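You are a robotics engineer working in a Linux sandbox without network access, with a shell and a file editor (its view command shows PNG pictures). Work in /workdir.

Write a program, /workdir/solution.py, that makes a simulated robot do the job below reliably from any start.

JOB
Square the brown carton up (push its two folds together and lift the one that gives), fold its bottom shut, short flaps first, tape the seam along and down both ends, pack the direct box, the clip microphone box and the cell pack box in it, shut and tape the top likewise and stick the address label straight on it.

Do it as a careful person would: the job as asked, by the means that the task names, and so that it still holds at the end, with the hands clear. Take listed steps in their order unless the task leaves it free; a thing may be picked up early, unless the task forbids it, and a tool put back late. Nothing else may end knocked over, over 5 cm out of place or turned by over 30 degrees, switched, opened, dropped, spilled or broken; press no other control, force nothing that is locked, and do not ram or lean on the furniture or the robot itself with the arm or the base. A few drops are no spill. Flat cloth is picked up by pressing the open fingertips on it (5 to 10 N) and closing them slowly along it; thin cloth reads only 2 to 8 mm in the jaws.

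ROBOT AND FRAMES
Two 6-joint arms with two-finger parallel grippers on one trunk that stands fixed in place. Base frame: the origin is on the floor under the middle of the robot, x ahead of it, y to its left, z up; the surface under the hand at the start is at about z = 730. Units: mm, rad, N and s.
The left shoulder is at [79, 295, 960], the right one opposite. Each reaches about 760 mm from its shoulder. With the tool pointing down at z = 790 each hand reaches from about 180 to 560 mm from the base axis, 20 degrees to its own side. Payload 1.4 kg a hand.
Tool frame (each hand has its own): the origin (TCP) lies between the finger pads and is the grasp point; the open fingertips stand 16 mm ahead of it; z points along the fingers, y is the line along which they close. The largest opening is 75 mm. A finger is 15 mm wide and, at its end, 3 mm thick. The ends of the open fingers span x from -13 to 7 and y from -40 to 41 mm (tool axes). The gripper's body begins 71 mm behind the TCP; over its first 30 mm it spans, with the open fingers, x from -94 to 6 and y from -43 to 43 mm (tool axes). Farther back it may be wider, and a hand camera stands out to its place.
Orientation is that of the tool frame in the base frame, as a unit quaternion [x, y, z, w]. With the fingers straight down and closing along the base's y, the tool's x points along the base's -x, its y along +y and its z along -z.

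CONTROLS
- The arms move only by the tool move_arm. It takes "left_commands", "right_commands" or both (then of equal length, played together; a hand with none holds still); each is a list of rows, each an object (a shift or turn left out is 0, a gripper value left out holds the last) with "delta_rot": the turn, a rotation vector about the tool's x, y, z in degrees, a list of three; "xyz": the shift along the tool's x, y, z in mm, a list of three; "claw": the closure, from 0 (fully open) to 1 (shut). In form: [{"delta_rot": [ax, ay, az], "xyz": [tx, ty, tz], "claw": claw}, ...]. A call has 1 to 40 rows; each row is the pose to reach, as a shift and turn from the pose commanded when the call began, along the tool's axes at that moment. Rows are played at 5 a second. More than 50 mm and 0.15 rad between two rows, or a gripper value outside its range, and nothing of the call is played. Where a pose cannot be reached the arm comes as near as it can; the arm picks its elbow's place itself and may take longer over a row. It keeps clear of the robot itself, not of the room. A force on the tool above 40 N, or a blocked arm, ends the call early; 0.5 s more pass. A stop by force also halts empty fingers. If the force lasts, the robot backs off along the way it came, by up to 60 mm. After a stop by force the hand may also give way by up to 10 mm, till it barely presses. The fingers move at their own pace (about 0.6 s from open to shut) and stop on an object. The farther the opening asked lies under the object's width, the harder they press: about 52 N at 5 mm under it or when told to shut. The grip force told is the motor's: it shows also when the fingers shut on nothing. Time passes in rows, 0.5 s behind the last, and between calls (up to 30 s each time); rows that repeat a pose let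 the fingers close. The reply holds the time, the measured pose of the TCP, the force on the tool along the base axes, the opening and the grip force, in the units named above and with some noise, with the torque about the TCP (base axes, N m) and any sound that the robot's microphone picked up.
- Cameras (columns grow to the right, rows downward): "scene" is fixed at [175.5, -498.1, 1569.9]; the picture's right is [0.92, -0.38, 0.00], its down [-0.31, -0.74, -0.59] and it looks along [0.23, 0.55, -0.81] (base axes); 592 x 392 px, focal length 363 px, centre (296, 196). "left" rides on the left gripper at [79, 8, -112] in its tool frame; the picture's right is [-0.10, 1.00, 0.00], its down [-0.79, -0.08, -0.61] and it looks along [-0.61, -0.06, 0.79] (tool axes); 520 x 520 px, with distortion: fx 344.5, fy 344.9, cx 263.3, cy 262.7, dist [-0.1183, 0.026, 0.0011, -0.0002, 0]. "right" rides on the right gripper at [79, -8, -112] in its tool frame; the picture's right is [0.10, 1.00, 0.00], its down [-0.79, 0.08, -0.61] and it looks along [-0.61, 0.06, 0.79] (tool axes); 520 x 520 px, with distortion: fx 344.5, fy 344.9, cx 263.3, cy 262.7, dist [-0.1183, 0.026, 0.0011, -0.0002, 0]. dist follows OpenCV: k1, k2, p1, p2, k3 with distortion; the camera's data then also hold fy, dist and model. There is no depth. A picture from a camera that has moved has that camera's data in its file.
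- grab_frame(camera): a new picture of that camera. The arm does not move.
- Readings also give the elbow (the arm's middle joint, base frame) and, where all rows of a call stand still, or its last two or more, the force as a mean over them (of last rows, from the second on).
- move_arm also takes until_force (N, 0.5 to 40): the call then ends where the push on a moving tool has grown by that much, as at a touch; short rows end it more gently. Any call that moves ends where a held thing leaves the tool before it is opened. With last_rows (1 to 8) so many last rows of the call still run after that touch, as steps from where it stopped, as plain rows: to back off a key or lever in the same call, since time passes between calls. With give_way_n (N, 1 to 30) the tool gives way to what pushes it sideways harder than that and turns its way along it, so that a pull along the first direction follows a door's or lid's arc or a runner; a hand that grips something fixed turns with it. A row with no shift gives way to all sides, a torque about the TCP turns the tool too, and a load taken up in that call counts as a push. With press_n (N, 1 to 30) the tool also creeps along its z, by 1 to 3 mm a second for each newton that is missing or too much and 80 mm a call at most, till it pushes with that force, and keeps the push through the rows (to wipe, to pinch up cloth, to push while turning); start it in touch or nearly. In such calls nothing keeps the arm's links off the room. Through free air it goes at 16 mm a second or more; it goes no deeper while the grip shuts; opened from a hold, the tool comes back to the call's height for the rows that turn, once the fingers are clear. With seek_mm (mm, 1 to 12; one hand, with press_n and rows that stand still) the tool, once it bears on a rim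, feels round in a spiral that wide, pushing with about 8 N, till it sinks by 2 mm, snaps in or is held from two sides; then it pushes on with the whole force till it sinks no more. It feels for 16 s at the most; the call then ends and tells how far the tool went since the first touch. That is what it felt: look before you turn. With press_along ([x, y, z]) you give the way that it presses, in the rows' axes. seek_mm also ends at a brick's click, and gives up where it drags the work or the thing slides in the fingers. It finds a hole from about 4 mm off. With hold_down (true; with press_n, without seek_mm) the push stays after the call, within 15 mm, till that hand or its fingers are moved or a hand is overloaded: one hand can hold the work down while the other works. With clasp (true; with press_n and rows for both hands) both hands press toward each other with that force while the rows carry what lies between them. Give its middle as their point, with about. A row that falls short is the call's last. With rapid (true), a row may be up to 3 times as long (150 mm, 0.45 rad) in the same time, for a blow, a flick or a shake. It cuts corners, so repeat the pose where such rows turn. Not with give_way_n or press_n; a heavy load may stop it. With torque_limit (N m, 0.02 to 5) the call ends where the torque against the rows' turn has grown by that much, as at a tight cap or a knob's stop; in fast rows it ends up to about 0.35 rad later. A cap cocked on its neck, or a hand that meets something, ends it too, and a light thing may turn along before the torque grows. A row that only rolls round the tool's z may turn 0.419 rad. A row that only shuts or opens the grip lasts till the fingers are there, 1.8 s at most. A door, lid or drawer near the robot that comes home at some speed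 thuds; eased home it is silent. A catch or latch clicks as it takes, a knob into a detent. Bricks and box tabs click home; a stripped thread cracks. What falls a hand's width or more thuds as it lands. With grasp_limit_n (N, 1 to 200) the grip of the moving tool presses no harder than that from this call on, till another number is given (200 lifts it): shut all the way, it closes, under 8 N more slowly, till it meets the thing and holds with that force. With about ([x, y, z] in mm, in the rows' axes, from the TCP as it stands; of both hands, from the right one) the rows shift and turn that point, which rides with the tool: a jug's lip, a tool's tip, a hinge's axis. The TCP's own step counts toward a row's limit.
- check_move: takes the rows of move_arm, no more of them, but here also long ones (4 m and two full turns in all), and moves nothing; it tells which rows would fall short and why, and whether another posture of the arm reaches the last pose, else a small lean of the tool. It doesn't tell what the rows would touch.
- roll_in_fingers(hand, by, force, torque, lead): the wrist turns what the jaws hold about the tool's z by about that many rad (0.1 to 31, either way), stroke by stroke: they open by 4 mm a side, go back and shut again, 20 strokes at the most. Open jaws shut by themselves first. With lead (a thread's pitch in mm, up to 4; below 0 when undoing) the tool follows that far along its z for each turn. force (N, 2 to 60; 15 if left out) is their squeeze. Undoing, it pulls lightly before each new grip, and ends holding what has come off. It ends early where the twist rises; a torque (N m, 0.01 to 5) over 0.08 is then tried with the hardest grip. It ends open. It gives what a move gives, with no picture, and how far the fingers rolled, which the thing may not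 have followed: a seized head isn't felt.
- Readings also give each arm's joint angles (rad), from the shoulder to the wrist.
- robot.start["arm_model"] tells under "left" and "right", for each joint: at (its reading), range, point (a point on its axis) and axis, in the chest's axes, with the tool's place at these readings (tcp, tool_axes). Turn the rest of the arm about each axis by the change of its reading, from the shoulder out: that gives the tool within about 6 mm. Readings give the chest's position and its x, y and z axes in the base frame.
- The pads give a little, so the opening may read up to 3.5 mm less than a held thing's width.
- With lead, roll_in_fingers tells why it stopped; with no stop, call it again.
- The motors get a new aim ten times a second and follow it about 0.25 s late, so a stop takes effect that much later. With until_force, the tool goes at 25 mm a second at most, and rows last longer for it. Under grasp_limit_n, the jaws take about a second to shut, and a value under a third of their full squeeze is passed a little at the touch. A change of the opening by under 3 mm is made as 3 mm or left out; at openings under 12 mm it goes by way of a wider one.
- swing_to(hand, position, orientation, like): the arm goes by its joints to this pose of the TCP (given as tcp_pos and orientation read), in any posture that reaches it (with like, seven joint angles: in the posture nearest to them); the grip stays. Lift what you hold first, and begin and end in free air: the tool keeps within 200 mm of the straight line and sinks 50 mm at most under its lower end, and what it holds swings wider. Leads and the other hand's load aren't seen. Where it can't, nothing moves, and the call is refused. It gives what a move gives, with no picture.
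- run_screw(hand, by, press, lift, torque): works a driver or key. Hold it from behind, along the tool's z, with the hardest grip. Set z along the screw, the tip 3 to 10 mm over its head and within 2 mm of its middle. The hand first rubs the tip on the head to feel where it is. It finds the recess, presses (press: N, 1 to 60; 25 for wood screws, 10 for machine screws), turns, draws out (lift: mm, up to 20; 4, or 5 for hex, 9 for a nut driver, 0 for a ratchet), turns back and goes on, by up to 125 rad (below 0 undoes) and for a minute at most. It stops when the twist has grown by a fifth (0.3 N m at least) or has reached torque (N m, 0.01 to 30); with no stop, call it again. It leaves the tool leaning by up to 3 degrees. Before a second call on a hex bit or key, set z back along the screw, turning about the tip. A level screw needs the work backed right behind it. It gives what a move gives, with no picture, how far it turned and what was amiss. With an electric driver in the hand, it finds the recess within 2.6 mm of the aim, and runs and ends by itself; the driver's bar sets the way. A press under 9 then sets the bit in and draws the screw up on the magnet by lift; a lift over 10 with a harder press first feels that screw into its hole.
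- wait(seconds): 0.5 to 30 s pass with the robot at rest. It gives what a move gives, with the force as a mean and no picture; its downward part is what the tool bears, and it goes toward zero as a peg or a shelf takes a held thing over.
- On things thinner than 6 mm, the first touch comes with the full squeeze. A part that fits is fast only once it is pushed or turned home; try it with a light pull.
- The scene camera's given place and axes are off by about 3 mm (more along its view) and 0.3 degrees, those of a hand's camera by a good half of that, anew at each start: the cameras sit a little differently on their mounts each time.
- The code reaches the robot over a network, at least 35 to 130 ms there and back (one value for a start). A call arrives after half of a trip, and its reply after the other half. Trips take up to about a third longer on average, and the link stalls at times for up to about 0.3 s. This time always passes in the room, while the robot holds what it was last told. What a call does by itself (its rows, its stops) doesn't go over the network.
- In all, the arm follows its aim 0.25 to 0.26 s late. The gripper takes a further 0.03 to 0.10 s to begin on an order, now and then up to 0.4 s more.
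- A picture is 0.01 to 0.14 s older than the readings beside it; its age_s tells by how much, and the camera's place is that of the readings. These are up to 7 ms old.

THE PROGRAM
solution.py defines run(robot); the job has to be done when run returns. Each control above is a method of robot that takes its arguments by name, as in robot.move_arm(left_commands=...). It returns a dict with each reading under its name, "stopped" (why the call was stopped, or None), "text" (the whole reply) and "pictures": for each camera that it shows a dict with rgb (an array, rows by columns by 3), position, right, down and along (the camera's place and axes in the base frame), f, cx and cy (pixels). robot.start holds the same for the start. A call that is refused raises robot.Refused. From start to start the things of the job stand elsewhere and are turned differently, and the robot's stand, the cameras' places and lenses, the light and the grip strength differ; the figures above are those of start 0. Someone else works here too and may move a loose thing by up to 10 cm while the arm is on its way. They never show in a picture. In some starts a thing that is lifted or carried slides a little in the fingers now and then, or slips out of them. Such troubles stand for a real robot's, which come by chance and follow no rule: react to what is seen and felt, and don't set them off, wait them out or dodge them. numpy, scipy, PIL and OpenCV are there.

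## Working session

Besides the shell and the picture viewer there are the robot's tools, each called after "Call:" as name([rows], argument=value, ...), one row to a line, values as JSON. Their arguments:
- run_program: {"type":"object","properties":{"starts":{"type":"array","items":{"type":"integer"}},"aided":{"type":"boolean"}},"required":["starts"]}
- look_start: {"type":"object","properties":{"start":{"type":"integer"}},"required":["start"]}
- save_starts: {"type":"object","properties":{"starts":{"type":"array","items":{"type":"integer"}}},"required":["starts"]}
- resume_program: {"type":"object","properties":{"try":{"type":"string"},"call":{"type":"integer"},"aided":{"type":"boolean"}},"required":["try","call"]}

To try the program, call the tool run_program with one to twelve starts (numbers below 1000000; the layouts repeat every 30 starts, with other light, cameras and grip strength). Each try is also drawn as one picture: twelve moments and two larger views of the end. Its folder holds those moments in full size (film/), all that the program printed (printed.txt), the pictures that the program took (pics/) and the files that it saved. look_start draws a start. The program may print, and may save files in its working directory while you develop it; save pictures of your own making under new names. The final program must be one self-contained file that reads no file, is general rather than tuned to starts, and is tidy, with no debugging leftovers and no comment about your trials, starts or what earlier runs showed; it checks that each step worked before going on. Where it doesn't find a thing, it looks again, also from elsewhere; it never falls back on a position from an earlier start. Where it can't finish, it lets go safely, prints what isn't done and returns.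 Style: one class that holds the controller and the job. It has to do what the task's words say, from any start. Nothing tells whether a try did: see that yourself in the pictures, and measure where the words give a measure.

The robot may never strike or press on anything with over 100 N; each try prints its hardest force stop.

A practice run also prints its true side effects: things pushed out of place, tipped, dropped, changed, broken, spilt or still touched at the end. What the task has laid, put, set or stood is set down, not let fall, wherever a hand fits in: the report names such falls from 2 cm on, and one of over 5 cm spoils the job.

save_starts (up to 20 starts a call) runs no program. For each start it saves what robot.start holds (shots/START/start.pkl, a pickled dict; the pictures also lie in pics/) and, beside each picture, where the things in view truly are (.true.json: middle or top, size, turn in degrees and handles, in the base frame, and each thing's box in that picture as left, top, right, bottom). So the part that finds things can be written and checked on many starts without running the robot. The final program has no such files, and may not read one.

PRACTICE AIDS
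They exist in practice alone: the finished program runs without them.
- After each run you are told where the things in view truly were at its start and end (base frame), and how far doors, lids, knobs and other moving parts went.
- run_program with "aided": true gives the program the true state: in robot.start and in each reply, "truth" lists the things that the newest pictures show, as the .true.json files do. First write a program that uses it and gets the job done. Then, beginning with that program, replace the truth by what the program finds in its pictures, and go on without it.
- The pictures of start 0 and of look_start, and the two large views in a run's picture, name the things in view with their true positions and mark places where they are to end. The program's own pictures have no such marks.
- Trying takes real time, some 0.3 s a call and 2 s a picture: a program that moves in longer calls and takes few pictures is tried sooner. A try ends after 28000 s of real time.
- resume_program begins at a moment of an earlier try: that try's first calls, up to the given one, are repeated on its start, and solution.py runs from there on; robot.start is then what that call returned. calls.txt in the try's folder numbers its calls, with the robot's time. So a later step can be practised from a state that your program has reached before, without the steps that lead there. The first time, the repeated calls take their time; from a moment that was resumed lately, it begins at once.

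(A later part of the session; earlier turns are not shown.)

```bash
cd /workdir; ls; wc -l src/*.py; cat src/a_geometry.py
```

```text
dev
job_all.py
last
pics
runs
shots
solution.py
src
start0
view
  283 src/a_geometry.py
   93 src/a_pictures.py
  117 src/a_poses.py
  289 src/b_motion.py
  362 src/c_vision.py
  161 src/d_stations.py
  282 src/e_handling.py
    4 src/z_run.py
 1591 total
"""Squares a flat carton up, shuts and tapes its bottom, packs three boxes, shuts, tapes and labels it.

Lengths are in mm, forces in N, joint angles in rad and all other angles in degrees. A pose is a pair of
a position and a rotation matrix in the base frame.
"""
import copy
import itertools
from types import SimpleNamespace

import cv2
import numpy as np
from scipy.sparse.csgraph import dijkstra
from scipy.spatial.transform import Rotation


# ---------------------------------------------------------------------------------------------- geometry

def vec(*values):
    return np.array(values, float)


def unit(v):
    return v / np.linalg.norm(v)


def sin(degrees):
    return np.sin(np.radians(degrees))


def cos(degrees):
    return np.cos(np.radians(degrees))


def wrap(degrees, period=360):
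    return (degrees + period / 2) % period - period / 2


def bearing(v):
    return np.degrees(np.arctan2(v[1], v[0]))


def about(axis, degrees):
    """Rotation matrix about a coordinate axis, or a stack of them."""
    c, s = cos(degrees), sin(degrees)
    i, j = (axis + 1) % 3, (axis + 2) % 3
    R = np.zeros(np.shape(c) + (3, 3))
    R[..., axis, axis] = 1
    R[..., i, i] = R[..., j, j] = c
    R[..., j, i], R[..., i, j] = s, -s
    return R


def rx(degrees):
    return about(0, degrees)


def ry(degrees):
    return about(1, degrees)


def rz(degrees):
    return about(2, degrees)


def turn(rotation_vector):
    return cv2.Rodrigues(np.asarray(rotation_vector, float))[0]


def turn_between(a, b):
    """Rotation vector, along the axes of a, that takes a to b."""
    return Rotation.from_matrix(a.T @ b).as_rotvec()


def compose(a, b):
    return a[0] + a[1] @ b[0], a[1] @ b[1]


def invert(a):
    return -a[1].T @ a[0], a[1].T


def shifted(pose, by):
    return pose[0] + by, pose[1]


def blend(a, b, share):
    return a[0] + (b[0] - a[0]) * share, a[1] @ turn(turn_between(a[1], b[1]) * share)


def steps_between(a, b, step, angle):
    need = max(np.linalg.norm(a[0] - b[0]) / step, np.linalg.norm(turn_between(a[1], b[1])) / angle)
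    return max(1, int(np.ceil(need - 1e-6)))


def tip_at(point, R, spot=(-1.5, 0, 16)):
    """Tool pose that puts a spot of the tool, by default the shut fingertips, at a point."""
    return point - R @ vec(*spot), R


def beads(a, b, radius, count):
    """A row of balls (x, y, z, radius) from a to b."""
    return np.c_[np.linspace(a, b, count), np.full(count, radius)]


# ------------------------------------------------------------------------------------------------ robot

UP = vec(0, 0, 1)
DOWN = np.diag([-1.0, 1.0, -1.0])
TABLE = 730.0
HANDS = ('left', 'right')
SIDE = {'left': 1, 'right': -1}
OTHER = {'left': 'right', 'right': 'left'}
SHOULDER = {hand: vec(60, 300 * SIDE[hand], 960) for hand in HANDS}
WIDEST = 75.0
WRIST = vec(-44, 0, -166.3)
LOWER = vec(-2.58, -1.53, 0.36, -1.535, 0.2, -2.058)
UPPER = vec(3.01, 2.05, 3.05, 1.535, 2.94, 2.058)
STIFFNESS = vec(300, 300, 300, 13, 13.3, 10)
BENDING = vec(0, 1.3, 1.6, 3.7, 3.9, 6) / 1000
FLEX = 0.35
# Spread of what the readings miss: joint zeros, tilt and shift of the arm's foot, turn and shift of its camera.
ARM_SPREAD = np.r_[0.01, 0.01, 0.015, 0.05, 0.03, 0.03, 0.004, 0.01, 0.001, 14, 4, 4, [0.002] * 3, 1.2, 1.2, 2]
SCENE_SPREAD = np.r_[[0.004] * 3, 2, 2, 3]


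def chain(hand, q):
    """Joint points, joint axes, TCP and tool axes of the nominal arm; q may be a stack of postures."""
    s = SIDE[hand]
    a = np.moveaxis(np.degrees(q), -1, 0)
    yaw = rz(-s * a[0])
    upper = yaw @ ry(a[1])
    fore = upper @ ry(a[2] - 90)
    pitched = fore @ ry(a[3] - 90)
    swung = pitched @ rx(s * (a[4] - 90))
    R = swung @ rz(s * a[5]) @ DOWN
    shoulder = SHOULDER[hand] + yaw @ vec(20, 0, 0)
    elbow = shoulder + upper @ vec(0, 0, 264)
    knuckle = elbow + fore @ vec(245, 0, 60)
    wrist = knuckle + pitched @ vec(0, 0, -74)
    points = np.stack([SHOULDER[hand] + 0 * wrist, shoulder, elbow, knuckle, wrist, wrist], -2)
    axes = np.stack([-s * yaw[..., 2]] + [yaw[..., 1]] * 3 + [s * pitched[..., 0], s * swung[..., 2]], -2)
    return points, axes, wrist - R @ WRIST, R


def sag(hand, q):
    """How far the arm's own weight bends it at each joint, beyond what the motors read."""
    points, axes, p, R = chain(hand, q)
    masses = ((points[..., 2, :], 6, 2), (points[..., 3, :], 7, 3), (points[..., 4, :], 4, 5),
              (p + R @ vec(-5, 0, -72), 9, 6))
    lever = sum((centre[..., None, :] - points) * (weight * (np.arange(6) < joints))[:, None]
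                for centre, weight, joints in masses) / 1000
    return BENDING * (axes[..., 1] * lever[..., 0] - axes[..., 0] * lever[..., 1])


def solve_arm(hand, p, R):
    """Joint angles of the nominal arm for a pose or a stack of poses; NaN beyond its reach."""
    s = SIDE[hand]
    x, y, z = np.moveaxis(p + R @ WRIST - SHOULDER[hand], -1, 0)
    yaw = np.arctan2(y, x)
    M = rz(-np.degrees(yaw)) @ R @ DOWN
    swing = np.arcsin(np.clip(-M[..., 1, 2], -1, 1))
    pitch = np.arctan2(M[..., 0, 2], M[..., 2, 2])
    N = rx(-np.degrees(swing)) @ ry(-np.degrees(pitch)) @ M
    out, up = np.hypot(x, y) - 20 + 74 * np.sin(pitch), z + 74 * np.cos(pitch)
    fore = np.hypot(245, 60)
    cosine = (out ** 2 + up ** 2 - 264 ** 2 - fore ** 2) / (2 * 264 * fore)
    bend = np.arccos(np.where(np.abs(cosine) <= 1, cosine, np.nan))
    q2 = np.arctan2(out, up) - np.arctan2(fore * np.sin(bend), 264 + fore * cosine)
    q3 = bend + np.arctan2(60, 245)
    q4 = wrap(pitch + np.pi - q2 - q3, 2 * np.pi)
    return np.stack([-s * yaw, q2, q3, q4, np.pi / 2 + s * swing, s * np.arctan2(N[..., 1, 0], N[..., 0, 0])], -1)


def slack(q):
    """How far a posture, or each of a stack, is from the nearest joint limit; -1 beyond reach."""
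    return np.nan_to_num(np.minimum(q - LOWER, UPPER - q).min(-1), nan=-1.0)


def hand_balls(hand, width):
    """Balls that cover the fingers, the gripper and its camera, in the tool frame."""
    balls = [beads((x, -24, -88), (x, 24, -88), 24, 2) for x in (-72, -44, -16)]
    balls += [beads((-44, 0, -118), WRIST, 42, 3), beads((15, 0, -112), (50, 0, -112), 14, 2),
              [[79, 8 * SIDE[hand], -112, 22]]]
    for side, (along, count) in itertools.product((-1, 1), ((0, 2), (.12, 2), (.27, 3), (.5, 3), (.8, 3))):
        radius = max(3, 1.5 + 17 * along)
        y, z = side * (width / 2 + 1.5 + 17 * along), 13 - 81 * along
        balls.append(beads((6 - radius, y, z), (radius - 10 - 85 * along, y, z), radius, count))
    return np.vstack(balls)


# ----------------------------------------------------------------------------------------------- things

def part(centre, half, R=np.eye(3), sides=4):
    """A block, or with more sides a cylinder about its z."""
    return SimpleNamespace(centre=vec(*centre), half=vec(*half), R=R, sides=sides)


def corners(piece):
    angles = (np.arange(piece.sides) + 0.5) * 360 / piece.sides
    ring = np.c_[cos(angles), sin(angles)] * (np.sqrt(2) if piece.sides == 4 else 1.01)
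    local = np.vstack([np.c_[ring, np.full(piece.sides, z)] for z in (-1, 1)])
    return piece.centre + (local * piece.half) @ piece.R.T


def lattice(piece, spacing, inset=0.0):
    """Points that fill a part evenly."""
    spans = np.maximum(piece.half - inset, 0)
    local = np.array(list(itertools.product(*[np.linspace(-h, h, 1 + int(np.ceil(2 * h / spacing))) for h in spans])))
    if piece.sides > 4:
        local = local[np.linalg.norm(local[:, :2], axis=1) <= spans[0] * 1.05]
    return piece.centre + local @ piece.R.T


def gaps(balls, pieces):
    """Least distance between balls (..., n, 4) and parts, for each leading index."""
    R = np.array([piece.R for piece in pieces])
    centre = np.einsum('ki,kij->kj', [piece.centre for piece in pieces], R)
    local = (balls[..., :3] @ np.concatenate(R, 1)).reshape(balls.shape[:-1] + (-1, 3)) - centre
    beyond = np.abs(local) - np.array([piece.half for piece in pieces])
    outside = np.maximum(beyond, 0)
    distance = np.sqrt(np.einsum('...i,...i', outside, outside)) + np.minimum(beyond.max(-1), 0)
    return (distance.min(-1) - balls[..., 3]).min(-1)


def ball_gaps(a, b):
    """Least distance between two sets of balls, for each leading index."""
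    square = ((a[..., :3] ** 2).sum(-1)[..., None] + (b[..., :3] ** 2).sum(-1)[..., None, :]
              - 2 * a[..., :3] @ np.swapaxes(b[..., :3], -1, -2))
    return (np.sqrt(np.maximum(square, 0)) - a[..., 3:] - b[..., None, :, 3]).min((-1, -2))


BOXES = {'direct box': ('orange', vec(98, 47, 35)),
         'clip microphone box': ('purple', vec(109, 44, 32)),
         'cell pack box': ('green', vec(61, 51, 29))}
ROLLER = vec(141.5, -50.5, 0)
GUN = [part((38, 9, -0.5), (53, 53, 24), sides=20), part((-86.5, -18.5, 0), (17.5, 14.5, 62.5), ry(90), sides=8)]
GUN_NOSE = [part((95, -35, 0), (58, 27, 28))]
FEEDER = [part((0, 4, -0.5), (59.5, 55, 37))]
FEEDER_LIP = [part((0, -55, 35), (45, 4, 2))]
LABEL = [part((0, 0, 0), (28, 45, 0.3))]
LABEL_ON_FEEDER = vec(0, -38, 37.5)
LEAFLET = [part((0, 0, 0), (2, 210, 148), ry(27))]
LEAFLET_STAND = [part((20, 0, -8), (20, 228, 148), ry(27))]
PLATFORM = [part((-135, 0, 375), (300, 450, 375)), part((0, 0, 1200), (80, 70, 500))]
TABLE_TOP = part((700, 0, TABLE - 200), (900, 1500, 200))

# The carton's own x runs along its seams, y from its front to its back wall and z from its bottom to its top.
# Its shape is the angle between its walls, then the angles of its flaps: two short and two long at each end.
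SHEAR, BOTTOM, TOP = 0, 1, 5
ON_ITS_FRONT = np.array([[0.0, 0, 1], [1, 0, 0], [0, 1, 0]])
LYING, INVERTED, LYING_AGAIN, UPRIGHT = range(4)


def carton_parts(shape):
    across = vec(-cos(shape[SHEAR]), sin(shape[SHEAR]), 0)
    along = vec(1, 0, 0)
    walls = [(side * 100 * along, side * np.cross(across, UP), 70, 47) for side in (1, -1)]
    walls += [(side * 70 * across, side * vec(0, 1, 0), 102, 51) for side in (-1, 1)]
    pieces = []
    for index, (middle, out, length, height) in enumerate(walls):
        R = np.array([out, np.cross(UP, out), UP]).T
        pieces.append(part(middle + 2 * out, (2, length, height), R))
        for end, first in ((-1, BOTTOM), (1, TOP)):
            folded = R @ ry(-end * shape[first + index])
            hinge = middle + 2 * out + end * height * UP
            pieces.append(part(hinge + end * 35 * folded[:, 2], (2, length - 3, 35), folded))
    return pieces


def parts_of(thing, hidden=False):
    """The parts of a thing in the base frame; with hidden, also those that do not bear its colour."""
    pieces = thing.parts if thing.shape is None else carton_parts(thing.shape)
    return [part(thing.p + thing.R @ piece.centre, piece.half, thing.R @ piece.R, piece.sides)
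            for piece in pieces + (thing.extra if hidden else [])]


def points_of(thing):
    return np.vstack([corners(piece) for piece in parts_of(thing)])


def new_thing(name, colour, parts, height, shape=None, extra=()):
    return SimpleNamespace(name=name, colour=colour, parts=parts, extra=list(extra), shape=shape,
                           p=vec(0, 0, height), R=np.eye(3), holder=None, grip=None, match=0.0, doubt=np.inf)
```

```bash
cd /workdir; cat src/a_pictures.py src/a_poses.py
```

```text
# --------------------------------------------------------------------------------------------- pictures

# Hue, its tolerance, and the least and most saturation of each colour.
COLOURS = {'brown': (32, 13, 0.19, 0.66), 'orange': (24, 11, 0.49, 2), 'purple': (265, 28, 0.17, 2),
           'green': (137, 40, 0.17, 2), 'blue': (215, 22, 0.3, 2)}


def ramp(x, middle, width):
    return np.clip((x - middle) / width + 0.5, 0, 1)


def project(view, points):
    local = (points - view.p) @ view.R
    return local[..., :2] / np.maximum(local[..., 2:], 1.0) * view.f + view.c


def sample(image, pixels):
    """Image values at pixel places of any shape; NaN outside."""
    flat = np.clip(pixels.reshape(-1, 2), -9, 9999).astype(np.float32)
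    rows = np.resize(flat, (len(flat) // 512 + 1, 512, 2))
    values = cv2.remap(image, rows, None, cv2.INTER_LINEAR, borderValue=np.nan)
    return values.ravel()[:len(flat)].reshape(pixels.shape[:-1])


def paint(mask, view, points):
    """Fills the outline of some points; gives the indices of its corners, or none if it is behind the camera."""
    if ((points - view.p) @ view.R[:, 2]).min() < 15:
        return []
    pixels = project(view, points).astype(np.float32)
    hull = cv2.convexHull(pixels, returnPoints=False)[:, 0]
    cv2.fillConvexPoly(mask, (pixels[hull] * 8).round().astype(np.int32), 1, shift=3)
    return hull


def tint(view, colour):
    """How much each pixel has a colour, and a measure that falls evenly across that colour's edges."""
    if colour not in view.tints:
        hue, saturation, value = cv2.split(view.hsv)
        if colour in COLOURS:
            middle, span, least, most = COLOURS[colour]
            share = (ramp(span, np.abs(wrap(hue - middle)), 0.4 * span) * ramp(saturation, least, 0.12)
                     * ramp(most, saturation, 0.12))
            view.tints[colour] = share, saturation * np.sqrt(value)
        elif colour == 'gun':
            view.tints[colour] = np.maximum(tint(view, 'orange')[0], tint(view, 'blue')[0]), tint(view, 'blue')[1]
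        elif colour == 'dark':
            view.tints[colour] = ramp(0.7, value, 0.15) * ramp(0.4, saturation, 0.1), -value
        elif colour == 'pale':
            view.tints[colour] = ramp(value, 0.6, 0.15) * ramp(0.17, saturation, 0.1), -saturation
        else:
            fine = np.abs(cv2.GaussianBlur(value, (0, 0), 0.8) - cv2.GaussianBlur(value, (0, 0), 2.5))
            busy = cv2.blur(ramp(fine, 0.035, 0.03), (9, 9) if view.camera == 'scene' else (21, 21))
            view.tints[colour] = ramp(busy, 0.2, 0.3), value
    return view.tints[colour]


def outline(view, thing, spacing=7):
    """Places on a thing's outline: two corners of the thing, the share between them, pixel and outward normal."""
    mask = np.zeros(view.hidden.shape, np.uint8)
    points, edges, first = [], [], 0
    for piece in parts_of(thing):
        points.append(corners(piece))
        hull = paint(mask, view, points[-1])
        edges += [(first + a, first + b) for a, b in zip(hull, np.roll(hull, -1))]
        first += len(points[-1])
    points = np.vstack(points)
    a, b = np.array(edges, int).reshape(-1, 2).T
    along = project(view, points[b]) - project(view, points[a])
    length = np.linalg.norm(along, axis=1)
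    counts = np.where(length > 4, np.clip(length / spacing, 1, 80), 0).astype(int)
    edge = np.repeat(np.arange(len(a)), counts)
    share = ((np.arange(len(edge)) - (np.cumsum(counts) - counts)[edge] + 0.5) / counts[edge])[:, None]
    a, b, normal = a[edge], b[edge], along[edge, ::-1] * (1, -1) / length[edge, None]
    pixel = project(view, points[a] * (1 - share) + points[b] * share)
    keep = sample(mask.astype(np.float32), pixel + 2 * normal) < 0.3
    return a[keep], b[keep], share[keep], pixel[keep], normal[keep]


def edge_offsets(share, level, pixel, normal, reach):
    """How far out along each normal a colour ends; NaN where it does not."""
    k = 2 + reach // 12
    offsets = np.arange(-reach - k, reach + k + 1)
    line = pixel[:, None] + offsets[:, None] * normal[:, None]
    means = np.lib.stride_tricks.sliding_window_view(sample(share, line), k, axis=1).mean(-1)
    drop = np.nan_to_num(means[:, :-k - 1] - means[:, k + 1:])
    best = (drop * (1 - 0.4 * (offsets[k:-k] / reach) ** 2)).argmax(1)
    rows = np.arange(len(pixel))
    near = np.nan_to_num(sample(level, line)[rows[:, None], best[:, None] + k + np.arange(-2, 3)])
    fall = np.maximum(-np.diff(near), 1e-6) ** 2
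    found = offsets[best + k] + fall @ np.arange(-1.5, 2) / fall.sum(1) + 0.4
    return np.where(drop[rows, best] > 0.45, found, np.nan)


# ------------------------------------------------------------------------------------------- tool poses
# c is the carton's middle and Y its heading: x away from the robot, y along the seams to the left.

FOLD_SPOT = {'left': (0, -3, 16), 'right': (0, -30, 16)}
FOLD_LEAN = {'left': -33, 'right': 30}
FOLD_WIDTH = {'left': 0, 'right': 60}
STANDING = {INVERTED: TABLE + 121, UPRIGHT: TABLE + 53}
# Tool poses on the gun's handle: the one reaches it as it lies, the other one works with it.
GUN_CARRY = vec(-72, -18.5, -2), DOWN
GUN_WORK = vec(-42, -18.5, -2), rz(180) @ DOWN
# Where each box goes in the carton, how far from its middle it is gripped, and how the hand leans there.
PACKING = {'direct box': ((-7, -3), 22, 0), 'clip microphone box': ((18, -37), 36, -8),
           'cell pack box': ((16, 60), -12, -9)}


def level(point, height):
    return vec(point[0], point[1], height)


def at_fold(hand, c, Y, out, height):
    """A leaning fingertip beside a fold of the flat carton."""
    point = level(c, TABLE + height) + Y @ vec(0, SIDE[hand] * (174 + out), 0)
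    return tip_at(point, Y @ rx(FOLD_LEAN[hand]) @ DOWN, FOLD_SPOT[hand])


def in_notch(foot, Y, shear, up=0):
    """The right pad's corner in the notch on top of the wall that stands on foot, and that corner's place."""
    point = foot + Y @ vec(0, -140 * cos(shear) - 2, 140 * sin(shear) + up)
    return tip_at(point, Y @ rx(np.interp(shear, (100, 130), (30, 12))) @ DOWN, FOLD_SPOT['right']), point


def at_fork(c, Y, tipped, pitch, depth, low=0):
    """The right fingers around the upper near flap of the tube, whose edge is depth inside and low under them."""
    R = Y @ ry(90 - pitch) @ rz(20) @ ry(90) @ rz(-90)
    return c + Y @ ry(tipped) @ vec(-121, 0, 72) + R @ vec(0, -low, depth - 16), R


def astride(hand, point, Y, pitch, lean, out):
    """An open hand whose lower pad faces an end wall, level with a point of the carton's middle plane."""
    s = SIDE[hand]
    return tip_at(point + Y @ vec(0, s * (104 + out), 0), Y @ ry(-pitch) @ rx(-s * lean) @ DOWN, (-1.5, s * 37.5, 16))


def sideways(hand, lean, pitch):
    """Tool axes of a hand that reaches in from its own side with the camera on top."""
    return ry(-pitch) @ rx(-SIDE[hand] * lean) @ rz(-90 * SIDE[hand]) @ DOWN


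def on_short_flap(hand, c, Y, angle, radius=56, out=0):
    """Tool pose, point of touch and way of the push for shut fingers that fold a short flap in."""
    s = SIDE[hand]
    normal = Y @ vec(0, s * cos(angle), sin(angle))
    point = c + Y @ vec(0, s * (102 - radius * sin(angle)), 47 + radius * cos(angle)) + (2 + out) * normal
    R = Y @ sideways(hand, np.interp(angle, (0, 90, 135, 160), (52, 45, 36, 25)), 10)
    return tip_at(point, R, (np.interp(angle, (35, 60), (-9, 6)), 0, 16)), point, -normal


def inside_short_flap(hand, c, Y, angle, radius=55, out=0):
    """The same for the outer pad of a hand that bends a short flap outward."""
    s = SIDE[hand]
    normal = Y @ vec(0, s * cos(angle), -sin(angle))
    point = c + Y @ vec(0, s * (102 + radius * sin(angle)), 47 + radius * cos(angle)) - (2 + out) * normal
    R = Y @ ry(-10) @ rx(-s * np.interp(angle, (0, 70), (8, 45))) @ DOWN
    return tip_at(point, R, (-1.5, -s * 25, 16)), point, normal


def on_long_flap(hand, c, Y, angle, radius=56, out=0):
    """The same for a long flap: the left hand has the far one, the right hand the near one."""
    s = SIDE[hand]
    normal = Y @ vec(s * cos(angle), 0, sin(angle))
    point = (c + Y @ vec(s * (72 - radius * sin(angle)), 4 * s, 51 + radius * cos(angle))
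             + (2 + out + 5 * cos(angle)) * normal)
    return tip_at(point, Y @ sideways(hand, 52, 8), (6 * sin(angle), 0, 16)), point, -normal


def on_both_flaps(c, Y, angle, up=0):
    """Tool pose, point of touch and opening for the left hand with a finger on each long flap."""
    point = c + Y @ vec(0, 80, 51 + 52 * cos(angle) + 2 * sin(angle) + up)
    return tip_at(point, Y @ sideways('left', 45, 0), (6, 0, 16)), point, 2 * (72 - 52 * sin(angle))


def over_the_gun(c, Y, up):
    """The left fingertips on the shut flaps, reaching over the gun at the carton's left end."""
    return tip_at(c + Y @ vec(10, -45, 54 + up), Y @ rz(-55) @ ry(-45) @ rz(45) @ DOWN)


def gun_at(c, Y, place, raised):
    """Pose of the gun with its roller at a place, counted from the middle of the carton's top."""
    R = Y @ rz(-90) @ rx(90) @ rz(-raised)
    return c + Y @ (place + 54 * UP) - R @ ROLLER, R


def box_grip(thing, yaw, pitch, offset, depth):
    """Tool pose in a box's frame, and the box's width between the pads."""
    half = thing.parts[0].half
    point = rz(yaw) @ vec(-offset, 0, half[2] - depth)
    return tip_at(point, rz(yaw) @ ry(-pitch) @ DOWN), 2 * half[1 if yaw % 180 == 0 else 0]


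def label_axes(pitch, skew, flip):
    """Axes of a tool that pinches a level label which stretches along -y from it."""
    return rx(-pitch) @ DOWN @ ry(skew) @ rz(180 * flip)


def flat_pushes():
    """Pushes on the flat carton's edges: the point, the way of the push, and how the carton moves in thirds."""
    pushes = []
    for way, (across, along) in zip((0, 90, 180, 270), ((121, 171), (171, 121)) * 2):
        for lever, length in itertools.product(np.linspace(46 - along, along - 46, 7), (18, 40, 75, 130)):
            bend = -lever / 111 ** 2 + 1e-9
            angles = bend * length * np.arange(4) / 3
            if abs(angles[-1]) < 0.8:
                track = np.c_[np.sin(angles), 1 - np.cos(angles), 0 * angles] / bend @ rz(way).T
                pushes.append((rz(way) @ vec(-across, lever, 0), way, track, np.degrees(angles)))
    return [np.array(column) for column in zip(*pushes)]
```

```bash
cd /workdir; cat src/b_motion.py
```

```text
class Packer:
    """The controller and the job."""

    def __init__(self, robot):
        self.robot = robot
        self.start = self.reply = robot.start
        self.random = np.random.default_rng(0)
        self.error = {hand: np.zeros(len(ARM_SPREAD)) for hand in HANDS}
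        self.error['scene'] = np.zeros(len(SCENE_SPREAD))
        self.aim = {hand: self.joints(hand) for hand in HANDS}
        self.width = {hand: WIDEST for hand in HANDS}
        self.things = {}
        self.unseen = [part((700, 0, TABLE), (540, 900, 105)), part((900, 0, TABLE), (300, 900, 290))]
        self.sounds = []
        self.table = None
        self.turns = LYING
        self.stations = {}
        self.gun_home = None
        self.packed = []

    # ------------------------------------------------------------------------------------ true kinematics

    def joints(self, hand):
        return np.delete(np.array(self.reply[hand + '_joint angles'], float), 2)

    def foot(self, hand):
        """Pose that takes the nominal arm to where it really stands."""
        error, pivot = self.error[hand], SHOULDER[hand] - 40 * UP
        R = turn(error[6:9])
        return pivot - R @ pivot + error[9:12], R

    def forward(self, hand, q):
        """True joint points, TCP and tool axes at these joint readings."""
        points, _, p, R = chain(hand, q + self.error[hand][:6] + sag(hand, q))
        shift, tilt = self.foot(hand)
        return points @ tilt.T + shift, p @ tilt.T + shift, tilt @ R

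    def inverse(self, hand, pose):
        """Joint readings at which the tool truly has this pose."""
        shift, tilt = self.foot(hand)
        q = solve_arm(hand, (pose[0] - shift) @ tilt, tilt.T @ pose[1]) - self.error[hand][:6]
        return q - sag(hand, q)

    def pose(self, hand):
        return self.forward(hand, self.joints(hand))[1:]

    def aimed(self, hand):
        return self.forward(hand, self.aim[hand])[1:]

    def spot(self, hand, spot=(-1.5, 0, 16)):
        p, R = self.pose(hand)
        return p + R @ vec(*spot)

    def pushing(self, hand, pose, *loads):
        """The aim at which the soft arm rests at a pose while it exerts (point, force) loads."""
        q = self.inverse(hand, pose)
        if np.isnan(q).any():
            return pose
        points, axes, p, _ = chain(hand, q)
        torque = sum((axes * np.cross(point + p - pose[0] - points, force)).sum(1) for point, force in loads)
        return self.forward(hand, q + torque / 1000 / STIFFNESS)[1:]

    # ------------------------------------------------------------------------------------------ clearance

    def load(self, hand):
        return next((thing for thing in self.things.values() if thing.holder == hand), None)

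    def load_balls(self, thing, grip):
        """Balls that fill a thing which has this pose in the tool frame."""
        inside = copy.copy(thing)
        inside.p, inside.R = grip
        balls = []
        for piece in parts_of(inside, hidden=True):
            radius = max(piece.half.min(), 8)
            points = lattice(piece, max(1.2 * radius, 25), radius)
            balls.append(np.c_[points, np.full(len(points), radius)])
        return np.vstack(balls)

    def balls(self, hand, q, width=None, load=True):
        """Balls that cover an arm at a posture, or at each of a stack; load may be a (thing, grip) pair."""
        points, p, R = self.forward(hand, q)
        local = hand_balls(hand, self.width[hand] if width is None else width)
        if load is True:
            load = self.load(hand) and (self.load(hand), self.load(hand).grip)
        if load:
            local = np.vstack([local, self.load_balls(*load)])
        links = [(0, 0, 50), (1, .25, 42), (1, .5, 42), (1, .75, 42), (2, 0, 46), (2, .2, 44), (2, .4, 44),
                 (2, .6, 42), (2, .8, 40), (3, 0, 40), (3, .5, 40)]
        arm = np.stack([points[..., k, :] * (1 - t) + points[..., k + 1, :] * t for k, t, _ in links], -2)
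        centres = np.concatenate([arm, p[..., None, :] + local[:, :3] @ np.swapaxes(R, -1, -2)], -2)
        radii = np.r_[[radius for _, _, radius in links], local[:, 3]]
        return np.concatenate([centres, np.broadcast_to(radii[:, None], centres.shape[:-1] + (1,))], -1)

    def obstacles(self, skip=()):
        """The parts of all that stands around, but for the named things."""
        pieces = PLATFORM + self.unseen + ([] if 'table' in skip else [TABLE_TOP])
        for thing in self.things.values():
            if thing.name not in skip and not thing.holder:
                pieces = pieces + parts_of(thing, hidden=True)
        return pieces

    def clearance(self, hand, q, skip=(), width=None, load=True):
        """Distance of an arm from the room, the things, its own foot and the other arm."""
        balls = self.balls(hand, q, width, load)
        foot = beads(SHOULDER[hand] - 150 * UP, SHOULDER[hand], 62, 4)
        gap = np.minimum(gaps(balls, self.obstacles(skip)), ball_gaps(balls[..., 9:, :], foot))
        gap = np.minimum(gap, ball_gaps(balls[..., 11:, :], balls[..., 1:5, :]))
        if 'arm' not in skip:
            gap = np.minimum(gap, ball_gaps(balls, self.balls(OTHER[hand], self.aim[OTHER[hand]])) - 5)
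        return gap

    def route(self, hand, goal, width=None, room=22):
        """Postures that lead to a goal through free air, by a lazily checked road map; None if there are none."""
        ends = np.array([self.aim[hand], goal])
        weight = vec(400, 400, 350, 220, 200, 130)
        tight = np.minimum(self.clearance(hand, ends, width=width), room) - 2

        def free(q):
            away = np.linalg.norm((q[:, None] - ends) * weight, axis=-1)
            wrist = self.forward(hand, q)[0][:, 4] - SHOULDER[hand]
            ahead = (rz(SIDE[hand] * np.degrees(q[:, 0])) @ wrist[..., None])[:, 0, 0]
            need = np.minimum((tight + 0.08 * away).min(1), room)
            return (self.clearance(hand, q, width=width) >= need) & (ahead > 70)

        def passable(a, b):
            return free(np.linspace(a, b, 3 + int(np.linalg.norm((a - b) * weight) / 14))[1:-1]).all()

        if passable(*ends):
            return [goal]
        _, p, R = self.forward(hand, ends)
        nodes, known = ends, {(0, 1): False}
        for spread in (0.2, 0.4, 0.7):
            lifts = [self.inverse(hand, (p + up * UP - back * R[..., 2], R))
                     for up, back in self.random.uniform(0, 400 * spread, (12, 2)) * (1, 0.6)]
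            line = np.linspace(*ends, 60) + self.random.normal(0, spread, (60, 6)) - vec(0, spread / 2, 0, 0, 0, 0)
            fresh = np.vstack(lifts + [line])
            fresh = fresh[slack(fresh) > 0.03]
            nodes = np.vstack([nodes, fresh[free(fresh)]]) if len(fresh) else nodes
            cost = np.linalg.norm((nodes[:, None] - nodes) * weight, axis=-1) + 60
            for _ in range(120):
                for (i, j), good in known.items():
                    cost[i, j] = cost[j, i] = cost[i, j] if good else np.inf
                before = dijkstra(cost, indices=0, return_predecessors=True)[1]
                if before[1] < 0:
                    break
                way = [1]
                while way[0]:
                    way.insert(0, before[way[0]])
                for edge in map(tuple, np.sort(np.c_[way[:-1], way[1:]])):
                    if edge not in known:
                        known[edge] = passable(*nodes[list(edge)])
                    if not known[edge]:
                        break
                else:
                    return list(nodes[way[1:]])
        return None

    # --------------------------------------------------------------------------------------------- moving

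    def call(self, control, **arguments):
        self.reply = getattr(self.robot, control)(**arguments)
        self.sounds.append(str(self.reply.get('heard') or ''))
        for thing in self.things.values():
            if thing.holder:
                thing.p, thing.R = compose(self.pose(thing.holder), thing.grip)
        return self.reply

    def anchor(self, hand):
        """Makes the arm's aim known again, by aiming it at where it is."""
        self.aim[hand] = np.clip(self.joints(hand), LOWER, UPPER)
        _, _, p, R = chain(hand, self.aim[hand])
        try:
            self.call('swing_to', hand=hand, position=p.tolist(),
                      orientation=Rotation.from_matrix(R).as_quat().tolist(), like=self.reply[hand + '_joint angles'])
        except self.robot.Refused:
            self.aim[hand] = self.joints(hand)

    def play(self, postures, width=None, hold=0, **options):
        """Plays equally long lists of postures; a width is one opening or one for each posture."""
        count = len(next(iter(postures.values())))
        width = {hand: np.broadcast_to(opening, count) for hand, opening in (width or {}).items()}
        rows, last = [], dict(self.aim)
        for k in list(range(count)) + [count - 1] * hold:
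            pieces = 1
            while True:
                cut = {hand: np.linspace(last[hand], postures[hand][k], pieces + 1) for hand in postures}
                poses = [list(zip(*chain(hand, cut[hand])[2:])) for hand in cut]
                if all(steps_between(a, b, 45, 0.14) == 1 for line in poses for a, b in zip(line, line[1:])):
                    break
                pieces += 1
            rows += [(k, {hand: cut[hand][i + 1] for hand in cut}) for i in range(pieces)]
            last = rows[-1][1]
        for first in range(0, len(rows), 40):
            batch, commands = rows[first:first + 40], {}
            for hand in postures:
                origin = invert(chain(hand, self.aim[hand])[2:])
                commands[hand + '_commands'] = []
                for k, posture in batch:
                    p, R = compose(origin, chain(hand, posture[hand])[2:])
                    row = {'xyz': p.tolist(), 'delta_rot': np.degrees(turn_between(np.eye(3), R)).tolist()}
                    if hand in width:
                        self.width[hand] = float(np.clip(width[hand][k], 0, WIDEST))
                        row['claw'] = 1 - self.width[hand] / WIDEST
                    commands[hand + '_commands'].append(row)
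            stopped = self.call('move_arm', **commands, **options)['stopped']
            self.aim.update(batch[-1][1])
            if stopped:
                for hand in HANDS:
                    self.anchor(hand)
                raise RuntimeError(f'a move was stopped: {stopped}')

    def posture(self, hand, pose):
        q = self.inverse(hand, pose)
        if slack(q) < -0.12:
            raise RuntimeError(f'the {hand} hand cannot reach {pose[0].round()}')
        return np.clip(q, LOWER, UPPER)

    def move(self, paths, step=25, **options):
        """Moves one hand or both along straight lines to a pose, or through equally long lists of poses."""
        paths = {hand: [self.aimed(hand)] + (path if isinstance(path, list) else [path])
                 for hand, path in paths.items()}
        postures = {hand: [] for hand in paths}
        for leg in range(len(next(iter(paths.values()))) - 1):
            count = max(steps_between(path[leg], path[leg + 1], step, 0.11) for path in paths.values())
            for hand, path in paths.items():
                postures[hand] += [self.posture(hand, blend(path[leg], path[leg + 1], (k + 1) / count))
                                   for k in range(count)]
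        self.play(postures, **options)

    def grip(self, hand, width, **options):
        self.play({hand: [self.aim[hand]] * 3}, {hand: width}, **options)

    def travel(self, hand, goal, width=None, hold=1):
        """Takes an arm through free air to a pose or a posture, sending the other arm aside if need be."""
        goal = self.posture(hand, goal) if isinstance(goal, tuple) else goal
        widest = max(self.width[hand], width or 0)
        way = self.route(hand, goal, widest) if self.clearance(hand, goal, width=widest) > -8 else None
        if way is None and np.abs(self.aim[OTHER[hand]] - self.resting(OTHER[hand])).max() > 0.01:
            self.follow(OTHER[hand], self.route(OTHER[hand], self.resting(OTHER[hand])) or [])
            way = self.route(hand, goal, widest)
        way = way or self.route(hand, goal, widest, room=8)
        if way is None:
            raise RuntimeError(f'the {hand} arm finds no free way')
        self.follow(hand, way, width, hold)

    def follow(self, hand, way, width=None, hold=1):
        if not way:
            return
        postures = [q for q in way for _ in range(2)][:-1]
        self.play({hand: postures}, None if width is None else {hand: width}, hold)
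        if np.abs(self.joints(hand) - self.aim[hand]).max() > (0.2 if self.load(hand) else 0.07):
            self.anchor(hand)
            raise RuntimeError(f'the {hand} arm did not arrive')

    def resting(self, hand):
        s = SIDE[hand]
        return self.inverse(hand, (vec(200, 500 * s, 1060), rz(52 * s) @ ry(-25) @ DOWN))

    def rest(self, *hands):
        for hand in hands:
            if np.abs(self.aim[hand] - self.resting(hand)).max() > 0.01:
                self.travel(hand, self.resting(hand))

    def settle(self, hand, pose, within=1.5):
        """Leans the aim against sag and friction till the tool is at a pose; gives the shift that took."""
        for _ in range(3):
            miss = pose[0] + 16 * pose[1][:, 2] - self.spot(hand, (0, 0, 16))
            if np.linalg.norm(miss) < within:
                break
            self.move({hand: shifted(self.aimed(hand), np.clip(0.8 * miss, -8, 8))}, hold=1)
        return self.aimed(hand)[0] - pose[0]

    def feel(self, hand, direction, spot, limit):
        """Creeps along a direction till a spot of the tool stops following; gives that spot's place."""
        places = [self.spot(hand, spot)]
        for _ in range(int(limit / 2)):
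            self.move({hand: shifted(self.aimed(hand), 2 * direction)}, hold=1)
            places.append(self.spot(hand, spot))
            if len(places) > 3 and (places[-1] - places[-3]) @ direction < 1.6:
                return places[-2]
        raise RuntimeError(f'the {hand} hand feels nothing where it should')

    def dwell(self, seconds):
        self.call('wait', seconds=seconds)

    def heard(self, sound, since):
        return any(sound in heard for heard in self.sounds[since:])
```

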